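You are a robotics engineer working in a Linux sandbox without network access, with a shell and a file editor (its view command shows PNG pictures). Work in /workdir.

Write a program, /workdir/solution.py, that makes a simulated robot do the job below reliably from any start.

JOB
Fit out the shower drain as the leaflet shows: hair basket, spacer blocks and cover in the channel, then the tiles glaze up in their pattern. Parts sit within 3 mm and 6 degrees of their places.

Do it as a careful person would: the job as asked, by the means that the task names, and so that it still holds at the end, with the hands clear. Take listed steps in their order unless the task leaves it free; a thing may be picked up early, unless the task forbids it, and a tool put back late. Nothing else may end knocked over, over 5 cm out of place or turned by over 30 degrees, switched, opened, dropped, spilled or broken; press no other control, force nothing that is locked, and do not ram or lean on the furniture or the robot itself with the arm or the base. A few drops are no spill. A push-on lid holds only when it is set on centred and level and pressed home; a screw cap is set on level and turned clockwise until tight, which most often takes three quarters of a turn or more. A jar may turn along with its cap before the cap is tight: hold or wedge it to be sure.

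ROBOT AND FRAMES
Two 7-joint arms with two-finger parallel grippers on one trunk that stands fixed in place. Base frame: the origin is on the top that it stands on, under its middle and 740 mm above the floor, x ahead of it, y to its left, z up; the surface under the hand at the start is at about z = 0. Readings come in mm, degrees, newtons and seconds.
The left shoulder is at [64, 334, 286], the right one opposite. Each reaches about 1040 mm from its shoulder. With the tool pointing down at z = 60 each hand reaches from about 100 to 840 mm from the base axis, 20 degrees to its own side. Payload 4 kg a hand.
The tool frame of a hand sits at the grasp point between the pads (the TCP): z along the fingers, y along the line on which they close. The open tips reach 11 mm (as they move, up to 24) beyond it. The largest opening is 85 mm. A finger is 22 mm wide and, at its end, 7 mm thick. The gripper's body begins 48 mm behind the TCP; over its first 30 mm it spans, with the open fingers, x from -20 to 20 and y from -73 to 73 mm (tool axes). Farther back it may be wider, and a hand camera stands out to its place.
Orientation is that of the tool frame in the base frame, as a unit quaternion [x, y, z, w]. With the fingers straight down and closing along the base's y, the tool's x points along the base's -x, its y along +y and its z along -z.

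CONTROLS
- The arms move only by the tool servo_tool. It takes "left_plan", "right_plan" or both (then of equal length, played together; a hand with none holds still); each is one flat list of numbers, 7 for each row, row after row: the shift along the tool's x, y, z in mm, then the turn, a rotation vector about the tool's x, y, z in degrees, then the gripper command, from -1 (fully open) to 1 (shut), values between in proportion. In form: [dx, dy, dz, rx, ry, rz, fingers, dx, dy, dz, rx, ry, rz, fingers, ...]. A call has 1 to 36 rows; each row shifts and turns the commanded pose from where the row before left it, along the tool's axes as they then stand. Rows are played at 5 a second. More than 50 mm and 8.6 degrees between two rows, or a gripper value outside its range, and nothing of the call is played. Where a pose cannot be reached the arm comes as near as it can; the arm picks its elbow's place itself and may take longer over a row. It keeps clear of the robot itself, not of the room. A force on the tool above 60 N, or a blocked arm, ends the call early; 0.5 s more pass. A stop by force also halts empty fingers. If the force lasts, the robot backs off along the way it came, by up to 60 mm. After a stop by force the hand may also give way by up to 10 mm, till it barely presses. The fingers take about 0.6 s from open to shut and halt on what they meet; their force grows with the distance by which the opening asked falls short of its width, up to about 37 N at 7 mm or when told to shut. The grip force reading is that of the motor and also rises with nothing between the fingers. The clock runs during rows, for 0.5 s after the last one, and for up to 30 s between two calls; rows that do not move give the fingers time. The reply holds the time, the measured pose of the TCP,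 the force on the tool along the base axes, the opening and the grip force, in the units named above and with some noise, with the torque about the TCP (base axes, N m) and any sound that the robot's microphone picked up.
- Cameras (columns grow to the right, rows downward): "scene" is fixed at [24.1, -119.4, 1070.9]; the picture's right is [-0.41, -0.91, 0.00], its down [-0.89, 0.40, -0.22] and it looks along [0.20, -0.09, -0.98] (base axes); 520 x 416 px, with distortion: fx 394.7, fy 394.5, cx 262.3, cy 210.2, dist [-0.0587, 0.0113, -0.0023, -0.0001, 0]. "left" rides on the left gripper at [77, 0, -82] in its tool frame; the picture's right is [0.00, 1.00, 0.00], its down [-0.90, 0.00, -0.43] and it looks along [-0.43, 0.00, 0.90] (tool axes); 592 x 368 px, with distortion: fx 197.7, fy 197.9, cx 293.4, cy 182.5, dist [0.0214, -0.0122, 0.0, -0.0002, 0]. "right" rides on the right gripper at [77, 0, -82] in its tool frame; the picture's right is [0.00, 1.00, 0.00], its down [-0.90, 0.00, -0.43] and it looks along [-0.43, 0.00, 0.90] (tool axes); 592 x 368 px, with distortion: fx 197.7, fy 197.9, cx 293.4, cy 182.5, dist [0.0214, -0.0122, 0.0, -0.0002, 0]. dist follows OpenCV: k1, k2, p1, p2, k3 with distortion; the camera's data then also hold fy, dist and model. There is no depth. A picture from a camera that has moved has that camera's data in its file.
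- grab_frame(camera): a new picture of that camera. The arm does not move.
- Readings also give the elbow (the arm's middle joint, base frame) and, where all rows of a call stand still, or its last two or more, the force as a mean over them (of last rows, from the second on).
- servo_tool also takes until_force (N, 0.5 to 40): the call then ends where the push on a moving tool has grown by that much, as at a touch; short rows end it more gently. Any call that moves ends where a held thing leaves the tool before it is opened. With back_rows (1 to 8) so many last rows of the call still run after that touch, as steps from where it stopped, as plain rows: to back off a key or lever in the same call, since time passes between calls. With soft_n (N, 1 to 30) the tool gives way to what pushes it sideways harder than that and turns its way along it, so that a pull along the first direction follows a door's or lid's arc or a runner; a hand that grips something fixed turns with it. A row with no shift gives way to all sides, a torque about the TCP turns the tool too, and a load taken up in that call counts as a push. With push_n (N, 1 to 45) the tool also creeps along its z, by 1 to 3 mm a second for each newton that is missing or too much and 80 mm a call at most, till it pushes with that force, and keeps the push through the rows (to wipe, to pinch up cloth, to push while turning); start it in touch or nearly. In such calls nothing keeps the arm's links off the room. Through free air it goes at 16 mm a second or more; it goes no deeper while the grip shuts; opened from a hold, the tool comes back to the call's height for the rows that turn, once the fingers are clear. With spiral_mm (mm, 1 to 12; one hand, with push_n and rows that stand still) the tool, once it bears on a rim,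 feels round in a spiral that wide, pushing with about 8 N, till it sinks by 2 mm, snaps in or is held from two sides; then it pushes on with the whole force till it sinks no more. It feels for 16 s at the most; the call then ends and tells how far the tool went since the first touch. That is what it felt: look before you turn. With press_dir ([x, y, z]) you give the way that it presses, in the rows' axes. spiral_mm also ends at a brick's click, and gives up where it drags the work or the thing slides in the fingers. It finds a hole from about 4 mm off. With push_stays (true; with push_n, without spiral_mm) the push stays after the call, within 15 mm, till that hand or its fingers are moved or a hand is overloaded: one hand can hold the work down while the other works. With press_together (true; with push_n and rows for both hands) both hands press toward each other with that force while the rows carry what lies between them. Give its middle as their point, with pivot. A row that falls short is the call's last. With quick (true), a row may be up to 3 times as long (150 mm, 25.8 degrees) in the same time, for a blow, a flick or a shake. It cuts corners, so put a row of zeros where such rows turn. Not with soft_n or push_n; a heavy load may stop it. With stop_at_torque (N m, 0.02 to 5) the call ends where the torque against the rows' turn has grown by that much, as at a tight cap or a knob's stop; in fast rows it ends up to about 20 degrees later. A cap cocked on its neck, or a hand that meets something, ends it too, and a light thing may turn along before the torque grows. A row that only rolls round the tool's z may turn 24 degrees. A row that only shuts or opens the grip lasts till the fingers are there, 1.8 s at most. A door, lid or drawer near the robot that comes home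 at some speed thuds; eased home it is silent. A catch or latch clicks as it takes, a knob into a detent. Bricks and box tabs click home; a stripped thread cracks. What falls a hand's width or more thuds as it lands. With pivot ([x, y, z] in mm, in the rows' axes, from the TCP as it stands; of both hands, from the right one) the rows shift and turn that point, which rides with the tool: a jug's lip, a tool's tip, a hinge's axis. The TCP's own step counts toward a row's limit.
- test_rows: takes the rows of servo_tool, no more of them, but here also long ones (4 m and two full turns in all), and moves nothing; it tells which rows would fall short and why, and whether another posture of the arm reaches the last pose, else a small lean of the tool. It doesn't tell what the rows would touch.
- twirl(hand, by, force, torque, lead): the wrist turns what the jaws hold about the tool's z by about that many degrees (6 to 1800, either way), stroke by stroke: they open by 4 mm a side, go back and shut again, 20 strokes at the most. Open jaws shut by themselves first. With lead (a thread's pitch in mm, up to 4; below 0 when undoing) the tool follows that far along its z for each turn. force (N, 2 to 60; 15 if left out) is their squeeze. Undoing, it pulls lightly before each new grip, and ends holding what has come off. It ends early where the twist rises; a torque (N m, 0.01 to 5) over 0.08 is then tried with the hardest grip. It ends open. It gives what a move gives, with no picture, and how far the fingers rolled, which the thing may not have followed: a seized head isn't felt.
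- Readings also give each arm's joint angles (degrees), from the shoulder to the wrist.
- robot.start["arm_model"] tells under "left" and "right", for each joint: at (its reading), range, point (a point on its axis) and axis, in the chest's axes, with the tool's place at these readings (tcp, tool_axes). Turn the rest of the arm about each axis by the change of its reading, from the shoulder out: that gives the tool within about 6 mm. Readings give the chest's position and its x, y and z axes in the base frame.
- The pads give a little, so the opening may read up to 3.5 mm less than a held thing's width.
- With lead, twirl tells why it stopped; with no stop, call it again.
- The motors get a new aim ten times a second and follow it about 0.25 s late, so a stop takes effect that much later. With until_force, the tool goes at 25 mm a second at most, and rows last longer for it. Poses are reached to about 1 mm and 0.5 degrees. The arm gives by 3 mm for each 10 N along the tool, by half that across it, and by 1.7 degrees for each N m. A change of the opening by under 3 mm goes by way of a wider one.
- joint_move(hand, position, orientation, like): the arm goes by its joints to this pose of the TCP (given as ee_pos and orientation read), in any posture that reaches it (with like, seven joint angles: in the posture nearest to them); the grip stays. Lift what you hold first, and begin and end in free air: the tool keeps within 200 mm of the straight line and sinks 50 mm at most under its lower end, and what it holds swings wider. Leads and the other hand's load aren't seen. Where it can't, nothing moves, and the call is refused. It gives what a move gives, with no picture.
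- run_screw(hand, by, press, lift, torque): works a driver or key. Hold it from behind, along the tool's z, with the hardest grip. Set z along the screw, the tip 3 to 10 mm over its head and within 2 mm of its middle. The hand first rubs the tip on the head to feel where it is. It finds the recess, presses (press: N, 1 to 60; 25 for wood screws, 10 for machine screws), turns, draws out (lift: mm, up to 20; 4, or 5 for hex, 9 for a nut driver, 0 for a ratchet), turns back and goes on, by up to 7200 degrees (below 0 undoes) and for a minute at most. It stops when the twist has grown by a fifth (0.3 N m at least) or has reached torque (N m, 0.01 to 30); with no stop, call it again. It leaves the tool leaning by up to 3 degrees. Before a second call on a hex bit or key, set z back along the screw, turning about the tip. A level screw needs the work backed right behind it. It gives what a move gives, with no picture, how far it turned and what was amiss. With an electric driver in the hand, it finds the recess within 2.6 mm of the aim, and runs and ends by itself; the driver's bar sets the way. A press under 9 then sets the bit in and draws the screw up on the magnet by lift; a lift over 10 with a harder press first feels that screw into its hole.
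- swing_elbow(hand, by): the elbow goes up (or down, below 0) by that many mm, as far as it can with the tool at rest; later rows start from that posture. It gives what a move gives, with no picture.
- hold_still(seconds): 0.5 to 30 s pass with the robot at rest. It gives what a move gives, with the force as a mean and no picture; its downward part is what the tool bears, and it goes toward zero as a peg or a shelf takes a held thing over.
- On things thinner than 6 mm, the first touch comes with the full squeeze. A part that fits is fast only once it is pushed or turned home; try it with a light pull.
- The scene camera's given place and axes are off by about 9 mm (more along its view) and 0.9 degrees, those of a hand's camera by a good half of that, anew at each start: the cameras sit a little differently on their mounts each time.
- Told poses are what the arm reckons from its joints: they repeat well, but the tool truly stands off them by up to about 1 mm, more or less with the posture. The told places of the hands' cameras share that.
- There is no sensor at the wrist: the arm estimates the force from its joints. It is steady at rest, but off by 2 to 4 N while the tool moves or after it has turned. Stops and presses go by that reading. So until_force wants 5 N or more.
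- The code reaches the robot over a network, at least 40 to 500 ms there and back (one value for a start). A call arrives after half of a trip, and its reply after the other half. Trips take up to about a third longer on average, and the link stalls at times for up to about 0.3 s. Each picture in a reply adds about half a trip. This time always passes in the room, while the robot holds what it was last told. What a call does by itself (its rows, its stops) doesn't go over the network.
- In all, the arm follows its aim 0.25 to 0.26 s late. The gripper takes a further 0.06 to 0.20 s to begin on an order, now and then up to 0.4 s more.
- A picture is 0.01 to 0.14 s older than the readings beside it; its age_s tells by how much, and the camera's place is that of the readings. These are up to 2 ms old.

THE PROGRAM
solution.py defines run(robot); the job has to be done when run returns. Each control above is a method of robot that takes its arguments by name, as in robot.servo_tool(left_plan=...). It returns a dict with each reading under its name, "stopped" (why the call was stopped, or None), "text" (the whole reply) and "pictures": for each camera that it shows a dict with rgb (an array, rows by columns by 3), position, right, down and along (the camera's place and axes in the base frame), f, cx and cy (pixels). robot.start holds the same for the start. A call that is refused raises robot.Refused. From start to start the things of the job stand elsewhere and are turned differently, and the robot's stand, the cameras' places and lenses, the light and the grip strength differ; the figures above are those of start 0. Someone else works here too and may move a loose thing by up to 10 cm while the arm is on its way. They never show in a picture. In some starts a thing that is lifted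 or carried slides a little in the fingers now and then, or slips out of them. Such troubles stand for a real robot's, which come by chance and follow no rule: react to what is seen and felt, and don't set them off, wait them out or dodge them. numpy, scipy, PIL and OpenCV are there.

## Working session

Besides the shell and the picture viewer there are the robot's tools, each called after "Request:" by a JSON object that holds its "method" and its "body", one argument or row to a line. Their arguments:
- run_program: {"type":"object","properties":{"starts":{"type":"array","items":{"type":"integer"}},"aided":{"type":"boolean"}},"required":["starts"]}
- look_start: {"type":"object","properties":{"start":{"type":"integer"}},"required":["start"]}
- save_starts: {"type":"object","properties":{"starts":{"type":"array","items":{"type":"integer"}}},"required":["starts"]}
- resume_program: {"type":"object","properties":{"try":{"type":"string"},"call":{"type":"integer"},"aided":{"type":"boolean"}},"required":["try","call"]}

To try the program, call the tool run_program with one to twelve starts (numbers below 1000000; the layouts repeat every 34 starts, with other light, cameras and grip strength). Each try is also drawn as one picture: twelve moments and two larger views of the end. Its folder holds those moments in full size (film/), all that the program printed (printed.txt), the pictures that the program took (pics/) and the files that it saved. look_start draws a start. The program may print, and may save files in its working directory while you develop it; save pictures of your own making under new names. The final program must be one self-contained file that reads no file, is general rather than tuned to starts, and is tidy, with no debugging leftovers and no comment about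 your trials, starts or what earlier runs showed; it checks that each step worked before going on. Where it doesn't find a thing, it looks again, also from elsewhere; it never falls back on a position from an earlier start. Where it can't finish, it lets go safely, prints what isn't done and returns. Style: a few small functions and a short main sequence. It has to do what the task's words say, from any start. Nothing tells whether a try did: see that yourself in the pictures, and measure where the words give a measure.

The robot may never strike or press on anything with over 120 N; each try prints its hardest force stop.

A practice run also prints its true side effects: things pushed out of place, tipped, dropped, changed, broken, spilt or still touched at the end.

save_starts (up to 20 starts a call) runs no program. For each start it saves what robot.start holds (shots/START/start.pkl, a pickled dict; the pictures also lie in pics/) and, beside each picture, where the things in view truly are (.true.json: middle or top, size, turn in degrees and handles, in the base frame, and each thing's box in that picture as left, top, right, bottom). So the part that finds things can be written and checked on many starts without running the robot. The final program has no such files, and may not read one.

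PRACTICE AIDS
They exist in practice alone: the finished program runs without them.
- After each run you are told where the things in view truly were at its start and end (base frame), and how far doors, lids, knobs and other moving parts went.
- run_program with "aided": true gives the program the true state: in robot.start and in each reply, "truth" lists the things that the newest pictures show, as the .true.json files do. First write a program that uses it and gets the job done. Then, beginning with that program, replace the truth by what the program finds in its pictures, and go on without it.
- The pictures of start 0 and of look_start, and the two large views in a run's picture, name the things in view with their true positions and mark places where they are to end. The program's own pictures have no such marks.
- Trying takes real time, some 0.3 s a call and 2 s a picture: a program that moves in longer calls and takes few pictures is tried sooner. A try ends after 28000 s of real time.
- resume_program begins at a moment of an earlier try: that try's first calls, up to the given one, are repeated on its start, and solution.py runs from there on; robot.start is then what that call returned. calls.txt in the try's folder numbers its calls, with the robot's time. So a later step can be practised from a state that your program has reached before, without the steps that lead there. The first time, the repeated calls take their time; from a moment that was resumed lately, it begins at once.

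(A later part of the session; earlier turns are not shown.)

View /workdir/dev/v.png

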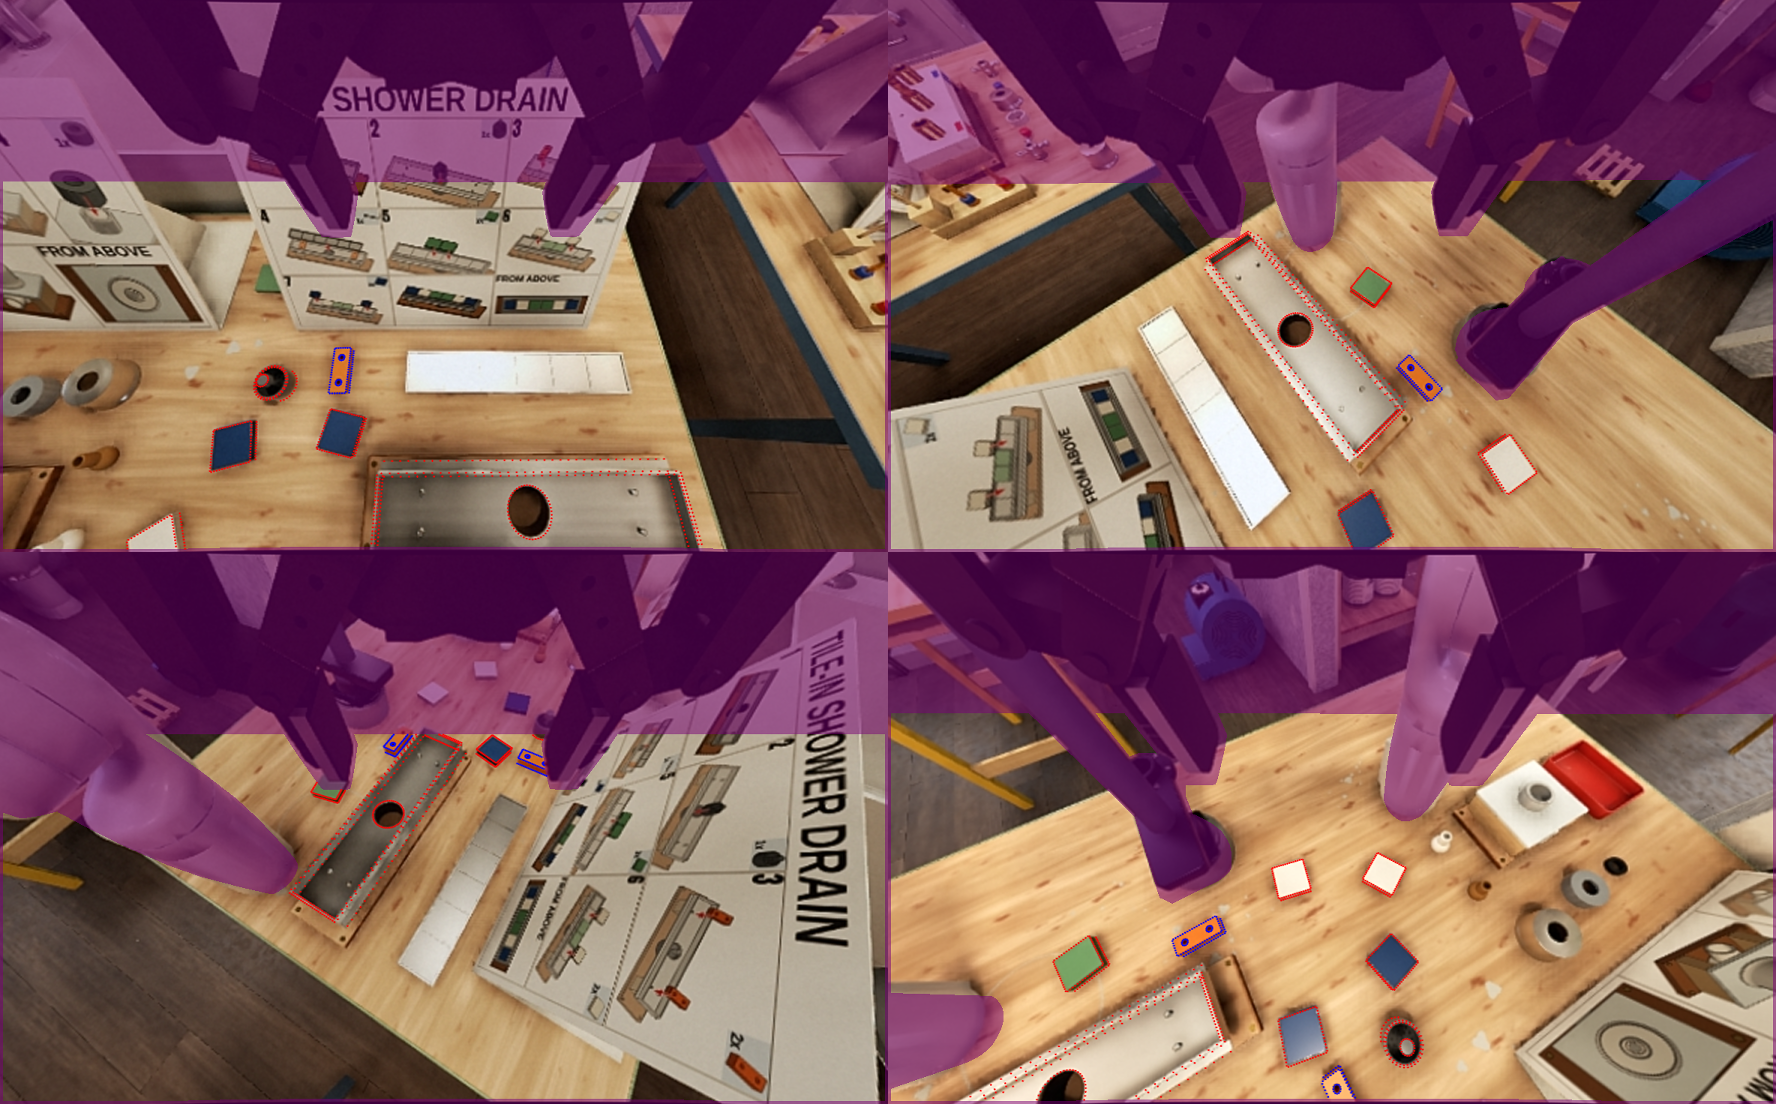

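```bash
cd /workdir; ls; ls dev dev/src runs; wc dev/src/*.py
```

```text
dev
pics
runs
shots
solution.py
start0
dev:
ba1.py
ba2.py
base.py
cam.py
load.py
m0.png
m18.png
m27.png
m9.png
meas.py
meas2.py
meas3.py
montage.py
off3.npy
src
t1.py
t2.py
tail_survey.py
tkin.py
v.png
v2.png
view.py
views3.pkl

dev/src:
a_geom.py
b_arm.py
c_route.py
d_view.py
e_model.py

runs:
003_start3
004_start3
005_start3
006_start3
007_start10
007_start14
007_start3
007_start31
   92   343  2678 dev/src/a_geom.py
  162   969  7335 dev/src/b_arm.py
   44   285  1880 dev/src/c_route.py
  134   720  6334 dev/src/d_view.py
  161  1048  7864 dev/src/e_model.py
  593  3365 26091 total
```

```bash
cd /workdir; cat dev/src/a_geom.py dev/src/b_arm.py dev/src/c_route.py
```

```text
"""Fit out a tile-in shower drain: hair basket, spacer blocks, cover, then the tiles.

Lengths are in mm and angles in degrees; a pose is a 4 x 4 matrix in the base frame.
"""
from dataclasses import dataclass, field

import cv2
import numpy as np
from scipy.optimize import least_squares
from scipy.spatial.transform import Rotation


class Trouble(Exception):
    """A step did not work out."""


# ---------------------------------------------------------------- poses and solids

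def shift(x=0.0, y=0.0, z=0.0):
    offset = np.stack(np.broadcast_arrays(x, y, z), -1)
    pose = np.tile(np.eye(4), offset.shape[:-1] + (1, 1))
    pose[..., :3, 3] = offset
    return pose


def turn(axis, angle):
    angle = np.radians(angle)
    i, j = {'x': (1, 2), 'y': (2, 0), 'z': (0, 1)}[axis]
    pose = np.tile(np.eye(4), np.shape(angle) + (1, 1))
    pose[..., i, i] = pose[..., j, j] = np.cos(angle)
    pose[..., j, i], pose[..., i, j] = np.sin(angle), -np.sin(angle)
    return pose


def flat(x, y, z=0.0, yaw=0.0):
    return shift(x, y, z) @ turn('z', yaw)


def pointing_down(yaw=0.0, tilt=0.0):
    """Tool axes; the camera is on the side opposite to yaw, and a tilt lowers it."""
    return turn('z', yaw) @ turn('y', 180.0 - np.asarray(tilt))


def from_steps(steps):
    """Poses from shifts and rotation vectors."""
    steps = np.asarray(steps, float)
    pose = shift(steps[..., 0], steps[..., 1], steps[..., 2])
    pose[..., :3, :3] = Rotation.from_rotvec(steps[..., 3:].copy(), degrees=True).as_matrix()
    return pose


def to_steps(pose):
    return np.r_[pose[:3, 3], Rotation.from_matrix(pose[:3, :3]).as_rotvec(degrees=True)]


def inv(pose):
    return np.linalg.inv(pose)


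def apply(pose, points):
    return np.asarray(points) @ np.swapaxes(pose[..., :3, :3], -1, -2) + pose[..., None, :3, 3]


def yaw_of(pose):
    return np.degrees(np.arctan2(pose[..., 1, 0], pose[..., 0, 0]))


def apart(a, b):
    """Distance between two poses as seen from above."""
    return np.linalg.norm(a[..., :2, 3] - b[..., :2, 3], axis=-1)


@dataclass
class Solid:
    """A box, grown all round by a radius."""
    pose: np.ndarray
    half: tuple
    radius: float = 0.0

    def distance(self, points):
        over = np.abs((points - self.pose[:3, 3]) @ self.pose[:3, :3]) - self.half
        outside = np.sqrt((np.maximum(over, 0) ** 2).sum(-1))
        return outside + np.minimum(over.max(-1), 0) - self.radius


def rod(a, b, radius):
    a, b = np.asarray(a, float), np.asarray(b, float)
    pose = shift(*(a + b) / 2)
    pose[:3, :3] = Rotation.align_vectors(b - a, [0, 0, 1])[0].as_matrix()
    return Solid(pose, (0, 0, np.linalg.norm(b - a) / 2), radius)


# ---------------------------------------------------------------- the arms

SIDE = {'left': 1, 'right': -1}
BASE_X, BASE_Y, SHOULDER_Z = 60.0, 330.0, 285.7
UPPER_ARM, FOREARM, WRIST = 420.8, 314.4, 309.6
SHOULDER_OFFSET, ELBOW_OFFSET = 11.8, -12.8
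JOINT_LOW = np.array([-175, -126, -175, 2, -175, -117, -175])
JOINT_HIGH = np.array([175, 126, 175, 145, 175, 117, 175])
WIDE_OPEN = 85.0
POST = [rod((0, 0, 0), (0, 0, 40), 44), Solid(shift(-12, 0, 92), (93, 27, 13)),
        rod((-72, 0, 90), (-72, 0, 100), 36), rod((0, 0, 100), (-240, 0, 1000), 21)]


def other(hand):
    return 'left' if hand == 'right' else 'right'


def tip_reach(opening):
    """How far the finger tips stand out beyond the TCP."""
    return float(np.interp(opening, [0, 21, 43, 56, 70, 85], [24, 24, 22, 20, 16.4, 11]))


def forward(hand, q):
    """Shoulder, elbow and wrist points and the tool's pose for joint angles."""
    s, q = SIDE[hand], np.moveaxis(np.asarray(q, float), -1, 0)
    shoulder = (shift(BASE_X, s * BASE_Y, SHOULDER_Z) @ turn('z', -s * q[0])
                @ shift(y=s * SHOULDER_OFFSET))
    elbow = (shoulder @ turn('y', q[1]) @ turn('z', s * q[2])
             @ shift(0, s * ELBOW_OFFSET, UPPER_ARM))
    wrist = elbow @ turn('y', q[3]) @ shift(z=FOREARM)
    tool = (wrist @ turn('z', s * q[4]) @ turn('y', q[5]) @ turn('z', s * q[6] + 180)
            @ shift(z=WRIST))
    return shoulder[..., :3, 3], elbow[..., :3, 3], wrist[..., :3, 3], tool


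def inverse(hand, tool):
    """Elbow-up joint angles for tool poses, and the degrees left to the nearest joint limit."""
    s = SIDE[hand]
    wrist = (tool @ shift(z=-WRIST))[..., :3, 3] - (BASE_X, s * BASE_Y, SHOULDER_Z)
    x, y, z = np.moveaxis(wrist, -1, 0)
    aside = s * (SHOULDER_OFFSET + ELBOW_OFFSET)
    out = np.sqrt(np.maximum(x * x + y * y - aside ** 2, 1))
    heading = np.degrees(np.arctan2(y, x) - np.arctan2(aside, out))
    cosine = (out * out + z * z - UPPER_ARM ** 2 - FOREARM ** 2) / (2 * UPPER_ARM * FOREARM)
    bend = np.arccos(np.clip(cosine, -1, 1))
    lean = np.degrees(np.arctan2(out, z) - np.arctan2(FOREARM * np.sin(bend),
                                                      UPPER_ARM + FOREARM * np.cos(bend)))
    bend = np.degrees(bend)
    rest = turn('y', -lean - bend) @ turn('z', -heading) @ tool @ turn('z', 180)
    sign = np.where(rest[..., 0, 2] < 0, -1, 1)
    roll = np.degrees(np.arctan2(sign * rest[..., 1, 2], sign * rest[..., 0, 2]))
    pitch = sign * np.degrees(np.arccos(np.clip(rest[..., 2, 2], -1, 1)))
    spin = np.degrees(np.arctan2(sign * rest[..., 2, 1], -sign * rest[..., 2, 0]))
    q = np.stack([-s * heading, lean, 0 * lean, bend, s * roll, pitch, s * spin], -1)
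    room = np.minimum(q - JOINT_LOW, JOINT_HIGH - q).min(-1)
    return q, np.minimum(room, bend - 15)


def hand_balls(opening):
    """Balls (x, y, z, radius) in the tool frame that fill the fingers, gripper and camera."""
    gap, tip = opening / 2, tip_reach(opening)
    finger = [(x, gap + 3.5, tip - z, 3.5) for x in (-7.5, 0, 7.5) for z in (3.5, 10)]
    finger += [(x, gap + 6, tip - z, 6.5) for x in (-5, 5) for z in (19, 30)]
    finger += [(x, y, z, r) for x in (-6, 6) for y, z, r in (
        (gap + 18, tip - 50, 14), (gap / 2 + 37, (tip - 130) / 2, 14), (54, -80, 15))]
    finger += [(0, 18, -68, 22), (82, 7, -100, 22), (45, 20, -205, 34)]
    body = [(0, 0, -112, 42), (-40, 0, -100, 20), (55, 0, -118, 14)]
    body += [(0, 0, z, 44) for z in (-155, -200, -250)]
    return np.array(finger + [(x, -y, z, r) for x, y, z, r in finger] + body, float)


def arm_solids(hand, q):
    """Base column, upper arm, forearm, wrist and gripper of an arm."""
    shoulder, elbow, wrist, tool = forward(hand, q)
    body, camera = apply(tool, [(0, 0, -20), (80, 0, -100)])
    return [rod((BASE_X, SIDE[hand] * BASE_Y, 0), (BASE_X, SIDE[hand] * BASE_Y, 260), 47),
            rod(shoulder, elbow, 56), rod(elbow, wrist, 50), rod(wrist, body, 70),
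            rod(body, camera, 35)]


def clearance(hand, q, balls, solids):
    """Least distance from an arm and its hand's balls to the solids and to its own base."""
    shoulder, elbow, wrist, tool = forward(hand, q)
    at_hand = apply(tool, balls[:, :3])
    links = [a + t * (b - a) for a, b in ((shoulder, elbow), (elbow, wrist))
             for t in (0.25, 0.5, 0.75, 1)]
    points = np.concatenate([at_hand, np.stack(links, -2)], -2)
    radii = np.r_[balls[:, 3], [50] * len(links)]
    column = arm_solids(hand, np.zeros(7))[0]
    gaps = [(column.distance(at_hand) - balls[:, 3]).min(-1) - 10]
    gaps += [(solid.distance(points) - radii).min(-1) for solid in solids]
    return np.min(gaps, 0)


class Arm:
    """Commands and readings of one arm; `shared` holds the robot's latest reply."""

    def __init__(self, robot, hand, shared):
        self.robot, self.hand, self.shared = robot, hand, shared
        self.aim, self.asked = self.tool, WIDE_OPEN
        self.mount = np.zeros(6)

    def reading(self, name):
        return np.array(self.shared[f'{self.hand}_{name}'], float)

    @property
    def tool(self):
        pose = shift(*self.reading('ee_pos'))
        pose[:3, :3] = Rotation.from_quat(self.reading('orientation')).as_matrix()
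        return pose

    @property
    def joints(self):
        return self.reading('joint angles')

    @property
    def opening(self):
        return float(self.reading('opening'))

    def call(self, control, aim, **arguments):
        """Run a control; tell whether the tool came to the aim."""
        self.shared.update(control(**arguments))
        miss = to_steps(inv(aim) @ self.tool)
        arrived = (not self.shared['stopped'] and np.linalg.norm(miss[:3]) < 3
                   and np.linalg.norm(miss[3:]) < 2)
        self.aim = aim if arrived else self.tool
        return arrived

    def rows(self, goal, pace):
        whole = to_steps(inv(self.aim) @ goal)
        count = int(min(34, 1 + max(np.linalg.norm(whole[:3]) / pace,
                                    np.linalg.norm(whole[3:]) / 5)))
        way = from_steps(np.linspace(0, 1, count + 1)[:, None] * whole)
        fingers = 1 - 2 * self.asked / WIDE_OPEN
        return [float(value) for step in inv(way[:-1]) @ way[1:]
                for value in (*to_steps(step), fingers)]

    def slide(self, goal, pace=20.0, **guard):
        """Move the tool in a straight line, by `pace` a row."""
        plan = {f'{self.hand}_plan': self.rows(goal, pace)}
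        return self.call(self.robot.servo_tool, goal, **plan, **guard)

    def can_slide(self, goal):
        reply = self.robot.test_rows(**{f'{self.hand}_plan': self.rows(goal, 10.0)})
        return 'fall short' not in reply['text']

    def fingers(self, opening):
        self.asked = float(np.clip(opening, 0, WIDE_OPEN))
        plan = {f'{self.hand}_plan': self.rows(self.aim, 1.0) * 3}
        self.call(self.robot.servo_tool, self.aim, **plan)

    def swing(self, q):
        """Move by the joints to a posture."""
        goal = forward(self.hand, q)[3]
        quaternion = Rotation.from_matrix(goal[:3, :3]).as_quat()
        try:
            return self.call(self.robot.joint_move, goal, hand=self.hand, like=q.tolist(),
                             position=goal[:3, 3].tolist(), orientation=quaternion.tolist())
        except self.robot.Refused:
            return False


def sweep(a, b):
    """Postures along the joints' straight way, close enough to test for collisions."""
    count = 2 + int((np.abs(b - a) * (10, 10, 6, 9, 5, 6, 2.5)).max() / 12)
    return np.linspace(a, b, count)


def detours(hand, q):
    """The posture itself and others with the tool raised, drawn in or stretched out."""
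    tool = forward(hand, q)[3]
    out = tool[:2, 3] - (BASE_X, SIDE[hand] * BASE_Y)
    rise, reach = np.reshape(np.meshgrid([0, 40, 100, 180, 260], [0, -70, 70, -150, 150]), (2, -1))
    x, y = np.outer(out / np.linalg.norm(out), reach)
    postures, room = inverse(hand, shift(x, y, rise) @ tool)
    postures[0], room[0] = q, 90
    return [(r + 1.2 * abs(d), p) for r, d, p, left in zip(rise, reach, postures, room) if left > 1]


def route(hand, start, goal, balls, solids):
    """Postures that lead to the goal clear of the solids, or None."""
    needed = min(15, clearance(hand, np.array([start, goal]), balls, solids).min() - 2)

    def clear(a, b):
        return clearance(hand, sweep(a, b), balls, solids).min() >= needed

    if clear(start, goal):
        return [goal]
    leaving = [(cost, q) for cost, q in detours(hand, start) if clear(start, q)]
    arriving = [(cost, q) for cost, q in detours(hand, goal) if clear(q, goal)]
    pairs = sorted(((c + d, a, b) for c, a in leaving for d, b in arriving), key=lambda p: p[0])
    return next(([a, b, goal] for _, a, b in pairs if clear(a, b)), None)


def follow(arm, postures):
    """Go through the postures in swings short enough to stay near their chords."""
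    for goal in postures:
        start = arm.joints
        if np.abs(goal - start).max() < 1:
            continue
        count = 1 + int(abs(goal[0] + goal[2] - start[0] - start[2]) / 60)
        if not all(arm.swing(q) for q in np.linspace(start, goal, count + 1)[1:]):
            return False
    return True
```

```bash
cd /workdir; cat dev/src/d_view.py dev/src/e_model.py; cat dev/tail_survey.py dev/load.py dev/view.py dev/t2.py
```

```text
# ---------------------------------------------------------------- pictures

ZOOM = 2
LATTICE = np.reshape(np.meshgrid(*[np.linspace(-1, 1, 9)] * 3), (3, -1)).T
SPOKES = LATTICE / np.maximum(np.linalg.norm(LATTICE, axis=1, keepdims=True), 1e-6)


class View:
    """An undistorted, enlarged picture of a hand camera."""

    def __init__(self, arm, picture, robot_parts):
        self.arm, self.tool = arm, arm.tool
        self.blockers = robot_parts + finger_solids(self.tool, arm.opening)
        self.told = shift(*picture['position'])
        axes = np.array([picture['right'], picture['down'], picture['along']], float).T
        self.told[:3, :3] = Rotation.from_matrix(axes).as_matrix()
        lens = np.array([[picture['f'], 0, picture['cx']],
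                         [0, picture.get('fy', picture['f']), picture['cy']], [0, 0, 1]])
        self.lens = np.diag([ZOOM, ZOOM, 1]) @ lens
        rgb = np.ascontiguousarray(picture['rgb'], np.uint8)
        self.size = (ZOOM * rgb.shape[1], ZOOM * rgb.shape[0])
        maps = cv2.initUndistortRectifyMap(lens, np.array(picture.get('dist', [0.0] * 5), float),
                                           None, self.lens, self.size, cv2.CV_32FC1)
        self.rgb = cv2.remap(rgb, *maps, cv2.INTER_CUBIC)
        framed = cv2.remap(np.ones(rgb.shape[:2], np.uint8), *maps, cv2.INTER_NEAREST)
        self.framed = cv2.erode(framed, np.ones((9, 9)), borderValue=0)
        self.uncover([])

    @property
    def camera(self):
        return self.told @ from_steps(self.arm.mount)

    def pixels(self, points, camera=None):
        local = apply(inv(self.camera if camera is None else camera), points) @ self.lens.T
        return local[..., :2] / np.maximum(local[..., 2:], 1.0)

    def sample(self, pixels, image=None):
        image = self.rgb if image is None else image
        grid = np.float32(pixels).reshape(-1, pixels.shape[-2], 2)
        values = cv2.remap(image, grid, None, cv2.INTER_LINEAR)
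        return values.reshape(pixels.shape[:-1] + image.shape[2:])

    def from_above(self, frame, size, image=None):
        """The picture laid onto a plane; `frame` takes (column, row) to the base frame."""
        warp = self.lens @ (inv(self.camera) @ frame)[:3, [0, 1, 3]]
        laid = cv2.warpPerspective(self.rgb if image is None else image, warp, size,
                                   flags=cv2.INTER_LINEAR | cv2.WARP_INVERSE_MAP)
        column, row = np.meshgrid(np.arange(size[0]), np.arange(size[1]), sparse=True)
        laid[warp[2, 0] * column + warp[2, 1] * row + warp[2, 2] < 1] = 0
        return laid

    def uncover(self, solids):
        """Mark as open the pixels that look past the robot and past these solids."""
        self.open, to_camera = self.framed.copy(), inv(self.camera)
        for solid in self.blockers + solids:
            points = apply(solid.pose, LATTICE * solid.half + SPOKES * solid.radius)
            points = points[apply(to_camera, points)[:, 2] > 8]
            if len(points):
                cv2.fillConvexPoly(self.open, cv2.convexHull(np.int32(self.pixels(points))), 0)


def finger_solids(tool, opening):
    gap, tip = opening / 2, tip_reach(opening)
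    pads = [Solid(tool @ shift(0, side * (gap + 5), tip - 20), (11, 5, 20), 1.5) for side in (1, -1)]
    return pads + [Solid(tool @ shift(z=tip - 96), (17, 200, 60))]


def ground(area, z, cell):
    """Frame and size of a grid that covers the area (x0, x1, y0, y1) at a height."""
    x0, x1, y0, y1 = area
    frame = shift(x0, y0, z) @ np.diag([cell, cell, 1, 1])
    return frame, (int((x1 - x0) / cell), int((y1 - y0) / cell))


def tint(rgb):
    """Red over green and green over blue, as logarithms."""
    return -np.diff(np.log(np.float32(rgb) + 10), axis=-1)


def bare_table(view, frame, size):
    """Where the view shows the table's own colour, and where it shows the plane at all."""
    laid, seen = view.from_above(frame, size), view.from_above(frame, size, view.open) > 0
    warm, light = tint(cv2.blur(laid, (3, 3))), laid.mean(-1)
    likely = seen & (warm.min(-1) > 0.08) & (light > 90)
    if not likely.any():
        return likely, seen
    usual = np.median(warm[likely], 0)
    share = warm / usual
    return (seen & (share.min(-1) > 0.5) & (share.max(-1) < 2.4)
            & (light > 0.4 * np.median(light[likely]))), seen


# ---------------------------------------------------------------- camera calibration

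REACH = (-150, 750, -800, 500)


def table_features(view):
    """Pixels and descriptions of marks in the table top."""
    x, y = view.tool[:2, 3]
    frame, size = ground((x - 350, x + 350, y - 350, y + 350), 0, 1.0)
    mask = cv2.erode(np.uint8(bare_table(view, frame, size)[0]), np.ones((11, 11)))
    grey = cv2.cvtColor(view.from_above(frame, size), cv2.COLOR_RGB2GRAY)
    keys, looks = cv2.SIFT_create(contrastThreshold=0.008).detectAndCompute(grey, mask)
    spots = apply(frame, np.reshape([(*key.pt, 0) for key in keys], (-1, 3)))
    return view, spots, view.pixels(spots), looks


def calibrate(arm, views):
    """Find how the camera sits on its mount, so that the table's marks agree in all views."""
    features = [f for f in map(table_features, views) if len(f[1]) > 5]
    pairs = []
    for k, (a, spots_a, pixels_a, looks_a) in enumerate(features):
        for b, spots_b, pixels_b, looks_b in features[:k]:
            matches = cv2.BFMatcher(crossCheck=True).match(looks_a, looks_b)
            i, j, unlike = np.array([(m.queryIdx, m.trainIdx, m.distance) for m in matches], int).T
            keep = (unlike < 250) & (np.linalg.norm(spots_a[i] - spots_b[j], axis=1) < 45)
            pairs.append((a, pixels_a[i[keep]], b, pixels_b[j[keep]]))

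    def on_table(view, pixels, mount):
        camera = view.told @ from_steps(mount)
        rays = np.c_[pixels, np.ones(len(pixels))] @ inv(view.lens).T @ camera[:3, :3].T
        return camera[:2, 3] - rays[:, :2] * camera[2, 3] / rays[:, 2:]

    def misses(mount):
        return np.concatenate([(on_table(a, p, mount) - on_table(b, q, mount)).ravel()
                               for a, p, b, q in pairs] + [mount / (20, 20, 40, 2, 2, 2)])

    for scale in (5.0, 0.7):
        solved = least_squares(misses, arm.mount, loss='cauchy', f_scale=scale)
        arm.mount = solved.x
    return int((np.abs(solved.fun) < 1.5).sum() / 2)


# ---------------------------------------------------------------- shapes of the things
# A shape is a list of edge points: place, direction, the way its face looks, and a group.

UP = (0, 0, 1)


def line(a, b, facing=UP, group=0, step=3.0):
    a, b = np.array(a, float), np.array(b, float)
    length = np.linalg.norm(b - a)
    count = int(np.clip(length / step, 4, 36))
    return [(*a + t * (b - a), *(b - a) / length, *facing, group)
            for t in (np.arange(count) + 0.5) / count]


def rectangle(half_x, half_y, z, walls=0):
    """Four edges, of a top face or (walls 1, -1) at the foot of outer or inner walls."""
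    corners = [(half_x, -half_y, z), (half_x, half_y, z), (-half_x, half_y, z), (-half_x, -half_y, z)]
    outward = np.array([(1, 0, 0), (0, 1, 0), (-1, 0, 0), (0, -1, 0)])
    return [point for k in range(4) for point in line(
        corners[k], corners[(k + 1) % 4], walls * outward[k] if walls else UP, k)]


def circle(radius, z, x=0.0, walls=0, group=None, count=32):
    return [(x + radius * c, radius * s, z, -s, c, 0, *((c, s, 0) if walls else UP),
             4 * k // count if group is None else group)
            for k in range(count) for c, s in [(np.cos(2 * np.pi * k / count),
                                                np.sin(2 * np.pi * k / count))]]


@dataclass
class Kind:
    """A kind of thing. Its frame stands in the middle of its foot, with y across the grip."""
    name: str
    half: tuple
    edges: list
    level: float
    symmetry: float = 180

    def __post_init__(self):
        self.edges = np.array(self.edges, float)

    @property
    def height(self):
        return 2 * self.half[2]

    def solid(self, pose):
        return Solid(pose @ shift(z=self.half[2]), self.half)


FLOOR_Z, RIM_Z, PIN_X, CELL_PITCH, CELL_FLOOR = 46.0, 62.0, 111.3, 49.0, 3.0
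TILE = Kind('tile', (22.5, 22.5, 5.5),
            rectangle(22.5, 22.5, 11) + rectangle(22.5, 22.5, 0, walls=1), 11, 90)
SPACER = Kind('spacer block', (29, 11, 7),
              rectangle(29, 11, 14) + rectangle(29, 11, 0, walls=1)
              + circle(3.7, 14, 16, group=4, count=12) + circle(3.7, 14, -16, group=4, count=12), 14)
BASKET = Kind('hair basket', (20.5, 20.5, 23),
              circle(20.5, 26) + circle(18.5, 26) + circle(20.5, 0, walls=1)
              + circle(7, 46, group=4, count=20), 26, 0)
COVER = Kind('cover', (149, 26.5, 4),
             rectangle(149, 26.5, 8) + rectangle(146.5, 24, 8) + rectangle(149, 26.5, 0, walls=1)
             + [point for k in range(-2, 3) for side in (-0.8, 0.8) for point in line(
                 (k * CELL_PITCH + side, -22, 5), (k * CELL_PITCH + side, 22, 5), group=4, step=6)], 8)
CHANNEL = Kind('channel', (157, 45, 31),
               rectangle(156, 36, RIM_Z) + rectangle(153, 33, RIM_Z)
               + rectangle(153, 33, FLOOR_Z, walls=-1) + circle(22.3, FLOOR_Z, group=4, count=48)
               + line((-157, 45, FLOOR_Z), (157, 45, FLOOR_Z), (0, 1, 0.4), 1)
               + line((-157, -45, FLOOR_Z), (157, -45, FLOOR_Z), (0, -1, 0.4), 3), RIM_Z)


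# ---------------------------------------------------------------- finding and measuring

def visible(kind, pose, view):
    """The edge points that a view shows, and the directions across them in its picture."""
    points = apply(pose, kind.edges[:, :3])
    along, facing = kind.edges[:, 3:6] @ pose[:3, :3].T, kind.edges[:, 6:9] @ pose[:3, :3].T
    sight = view.camera[:3, 3] - points
    pixels = view.pixels(points)
    keep = (((facing * sight).sum(1) > 0.08 * np.linalg.norm(sight, axis=1))
            & (view.sample(pixels, view.open) > 0))
    across = (view.pixels(points + along) - pixels)[keep, ::-1] * (1, -1)
    return kind.edges[keep], across / (np.linalg.norm(across, axis=1, keepdims=True) + 1e-9)


def step_across(view, pixels, across):
    a, b = view.sample(pixels + across), view.sample(pixels - across)
    return np.sqrt(((np.float32(a) - b) ** 2).sum(-1))


def fit(kind, pose, views, spread, rounds=9):
    """The pose near this one at which the shape's edges lie best on the pictures' edges."""
    seen = [(view, *visible(kind, pose, view)) for view in views]
    seen = [entry for entry in seen if len(entry[1]) > 8]
    free = np.flatnonzero(spread)
    mean, scatter = np.zeros(len(free)), np.diag(np.square(spread)[free])
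    random = np.random.default_rng(0)
    steps = np.zeros((80 * len(free), 6))
    for _ in range(rounds if seen else 0):
        steps[:, free] = random.multivariate_normal(mean, scatter, len(steps))
        score = 0
        for view, edges, across in seen:
            pixels = view.pixels(apply(pose @ from_steps(steps), edges[:, :3]))
            width = np.maximum(0.5 * (pixels * across).sum(-1).std(0), 0.6 * ZOOM)[:, None]
            score += np.sqrt(step_across(view, pixels, across * width) + 6).sum(-1)
        best = steps[np.argsort(-score)[:len(steps) // 8]][:, free]
        mean, scatter = best.mean(0), 0.15 * scatter + 1.2 * np.cov(best.T).reshape(scatter.shape)
    steps[0, free] = mean
    return pose @ from_steps(steps[0])


def support(kind, pose, views):
    """Share of each group of the shape's edges that the pictures bear out; nan where unseen."""
    hits, counts = np.zeros(5), np.zeros(5)
    for view in views:
        edges, across = visible(kind, pose, view)
        if len(edges):
            pixels = view.pixels(apply(pose, edges[:, :3]))
            over = step_across(view, pixels, ZOOM * across)
            lengthwise = step_across(view, pixels, ZOOM * across[:, ::-1] * (1, -1))
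            group = edges[:, 9].astype(int)
            hits += np.bincount(group, over > 14 + 2 * lengthwise, 5)
            counts += np.bincount(group, minlength=5)
    return np.where(counts > 3, hits / np.maximum(counts, 1), np.nan)


def edge_field(views, frame, size):
    """Mean direction of the edges that the views show on a plane, as cos and sin of twice it."""
    total, count = np.zeros((2, size[1], size[0]), np.float32), 0.3
    for view in views:
        laid = np.float32(view.from_above(frame, size))
        dx, dy = cv2.Sobel(laid, -1, 1, 0) / 4, cv2.Sobel(laid, -1, 0, 1) / 4
        xx, xy, yy = (dx * dx).sum(-1), (dx * dy).sum(-1), (dy * dy).sum(-1)
        seen = cv2.erode(view.from_above(frame, size, view.open), np.ones((3, 3)))
        total += seen * np.array([xx - yy, 2 * xy]) / (xx + yy + 35 ** 2)
        count = count + seen
    return total / count


def scan(kind, views, area, z=0.0, most=12, cell=2.0):
    """The likeliest poses, standing at a height, for a shape's top outline."""
    frame, size = ground(area, z + kind.level, cell)
    field_ = edge_field(views, frame, size)
    outline = kind.edges[kind.edges[:, 2] == kind.level]
    radius = int(np.hypot(*kind.half[:2]) / cell) + 2
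    yaws = np.arange(0, max(kind.symmetry, 1), 120 / radius)
    weights = 1 / np.bincount(outline[:, 9].astype(int))[outline[:, 9].astype(int)] ** 0.5
    scores = []
    for yaw in yaws:
        column, row, _ = np.int32(np.round(apply(turn('z', yaw), outline[:, :3]) / cell)).T + radius
        normal = np.arctan2(outline[:, 4], outline[:, 3]) + np.radians(yaw + 90)
        kernels = np.zeros((2, 2 * radius + 1, 2 * radius + 1), np.float32)
        for kernel, wave in zip(kernels, (np.cos(2 * normal), np.sin(2 * normal))):
            np.add.at(kernel, (row, column), wave * weights / weights.sum())
        scores.append(sum(cv2.filter2D(f, -1, k, borderType=cv2.BORDER_CONSTANT)
                          for f, k in zip(field_, kernels)))
    best, which = np.max(scores, 0), np.argmax(scores, 0)
    rows, columns = np.nonzero((best == cv2.dilate(best, np.ones((13, 13)))) & (best > 0.15))
    order = np.argsort(-best[rows, columns])[:most]
    return [flat(area[0] + cell * c, area[2] + cell * r, z, yaws[which[r, c]])
            for r, c in zip(rows[order], columns[order])]


import pickle
SURVEY = {'right': [(360, -100, 0, 0), (400, -430, -40, -10), (230, -560, -110, 0), (320, -300, -90, -10), (170, -130, -130, 0), (170, -520, 120, -10), (330, -250, 120, 0)],
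          'left': [(380, 200, 10, 0), (330, 30, 90, -10), (170, 130, 150, 0), (300, 150, -110, -10)]}
PARK = {'right': shift(200, -620, 380) @ pointing_down(90), 'left': shift(340, 300, 400) @ pointing_down(90)}
def run(robot):
    shared=dict(robot.start); arms={h:Arm(robot,h,shared) for h in SIDE}; log=[]
    def go(h,T):
        solids=POST+arm_solids(other(h),arms[other(h)].joints)+[Solid(shift(300,0,0),(900,900,280))]
        q,room=inverse(h,T); w=route(h,arms[h].joints,q,hand_balls(85),solids)
        ok=w is not None and follow(arms[h],w)
        print(h,np.round(T[:3,3]),np.round(room),None if w is None else len(w),ok,shared['t'],np.round(arms[h].joints))
    for a in arms.values():
        if a.tool[2,3]<340: a.slide(shift(z=340-a.tool[2,3])@a.tool,40)
    go('left',PARK['left'])
    for h in ('right','left'):
        for x,y,yaw,tilt in SURVEY[h]:
            go(h,shift(x,y,330)@pointing_down(yaw,tilt))
            r=robot.grab_frame(camera=h)
            log.append((h,r['pictures'][h],{k:v for k,v in shared.items() if k not in('pictures','truth')},r.get('truth')))
        go(h,PARK[h])
    pickle.dump(log,open('log.pkl','wb'))
import pickle,sys,glob,json,time
sys.path.insert(0,'/workdir/dev')
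from view import sheet
exec(''.join(open(f).read() for f in sorted(glob.glob('/workdir/dev/src/*.py'))))
def truth_of(i):
    th={}
    for c in ('scene','left','right'):
        for t in json.load(open(f'/workdir/shots/{i%34}/pics/000_{c}.true.json'))['things']: th[(t['name'],tuple(t['centre']))]=t
    return list(th.values())
def load_survey(path):
    log=pickle.load(open(path,'rb')); shared=dict(log[0][2]); arms={h:Arm(None,h,shared) for h in SIDE}; V=[]
    for h,pic,sh,tr in log:
        shared.update(sh)
        V.append(View(arms[h],pic,POST+arm_solids(h,arms[h].joints)[:2]+arm_solids(other(h),arms[other(h)].joints)))
    return arms,V
def draw(view,items,crop=None,mask=True):
    im=view.rgb.copy()
    if mask: im[view.open==0]=im[view.open==0]//2+np.uint8([60,0,60])
    for kind,pose in items:
        e,_=visible(kind,pose,view)
        if len(e):
            for p in view.pixels(apply(pose,e[:,:3])): cv2.circle(im,(int(p[0]*16),int(p[1]*16)),10,(255,0,0) if kind is not SPACER else (0,0,255),-1,cv2.LINE_AA,4)
    return im[::-1,::-1]
import pickle,sys,cv2,numpy as np
def sheet(ims,cols,name='/workdir/dev/v.png',s=1):
    ims=[cv2.resize(i,None,fx=s,fy=s,interpolation=cv2.INTER_CUBIC) if s!=1 else i for i in ims]
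    h=max(i.shape[0] for i in ims); w=max(i.shape[1] for i in ims)
    rows=(len(ims)+cols-1)//cols
    o=np.zeros((rows*h,cols*w,3),np.uint8)
    for k,i in enumerate(ims):
        if i.ndim==2: i=np.dstack([i]*3)
        o[k//cols*h:k//cols*h+i.shape[0],k%cols*w:k%cols*w+i.shape[1]]=i
    cv2.imwrite(name,o[:,:,::-1])
exec(open('/workdir/dev/load.py').read())
np.set_printoptions(precision=2,suppress=True,linewidth=200)
for st in map(int,sys.argv[1:]):
    arms,V=load_survey(f'/workdir/runs/007_start{st}/log.pkl'); t=time.time()
    for h in SIDE: print(h,calibrate(arms[h],[v for v in V if v.arm.hand==h]),arms[h].mount,time.time()-t)
    for v in V: v.uncover([])
    tr=truth_of(st); items=[]
    for kind,n in ((CHANNEL,3),(COVER,3),(TILE,9),(SPACER,4),(BASKET,5)):
        t=time.time(); c=scan(kind,V,REACH,most=n); t1=time.time()-t
        for p in c:
            p=fit(kind,p,V,(2,2,0,0,0,60/kind.half[0]*bool(kind.symmetry))); s=support(kind,p,V)
            near=min(tr,key=lambda t:np.linalg.norm(np.array(t['centre'][:2])-p[:2,3]))
            e=p[:2,3]-near['centre'][:2]
            print(kind.name,p[:2,3],'%.1f'%yaw_of(p),s,*((near['name'],e) if np.linalg.norm(e)<30 else ()))
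            if np.nanmin(s)>.4: items.append((kind,p))
        print('   t',t1,time.time()-t)
sheet([draw(V[k],items) for k in (0,4,6,9)],2,s=0.75)
```

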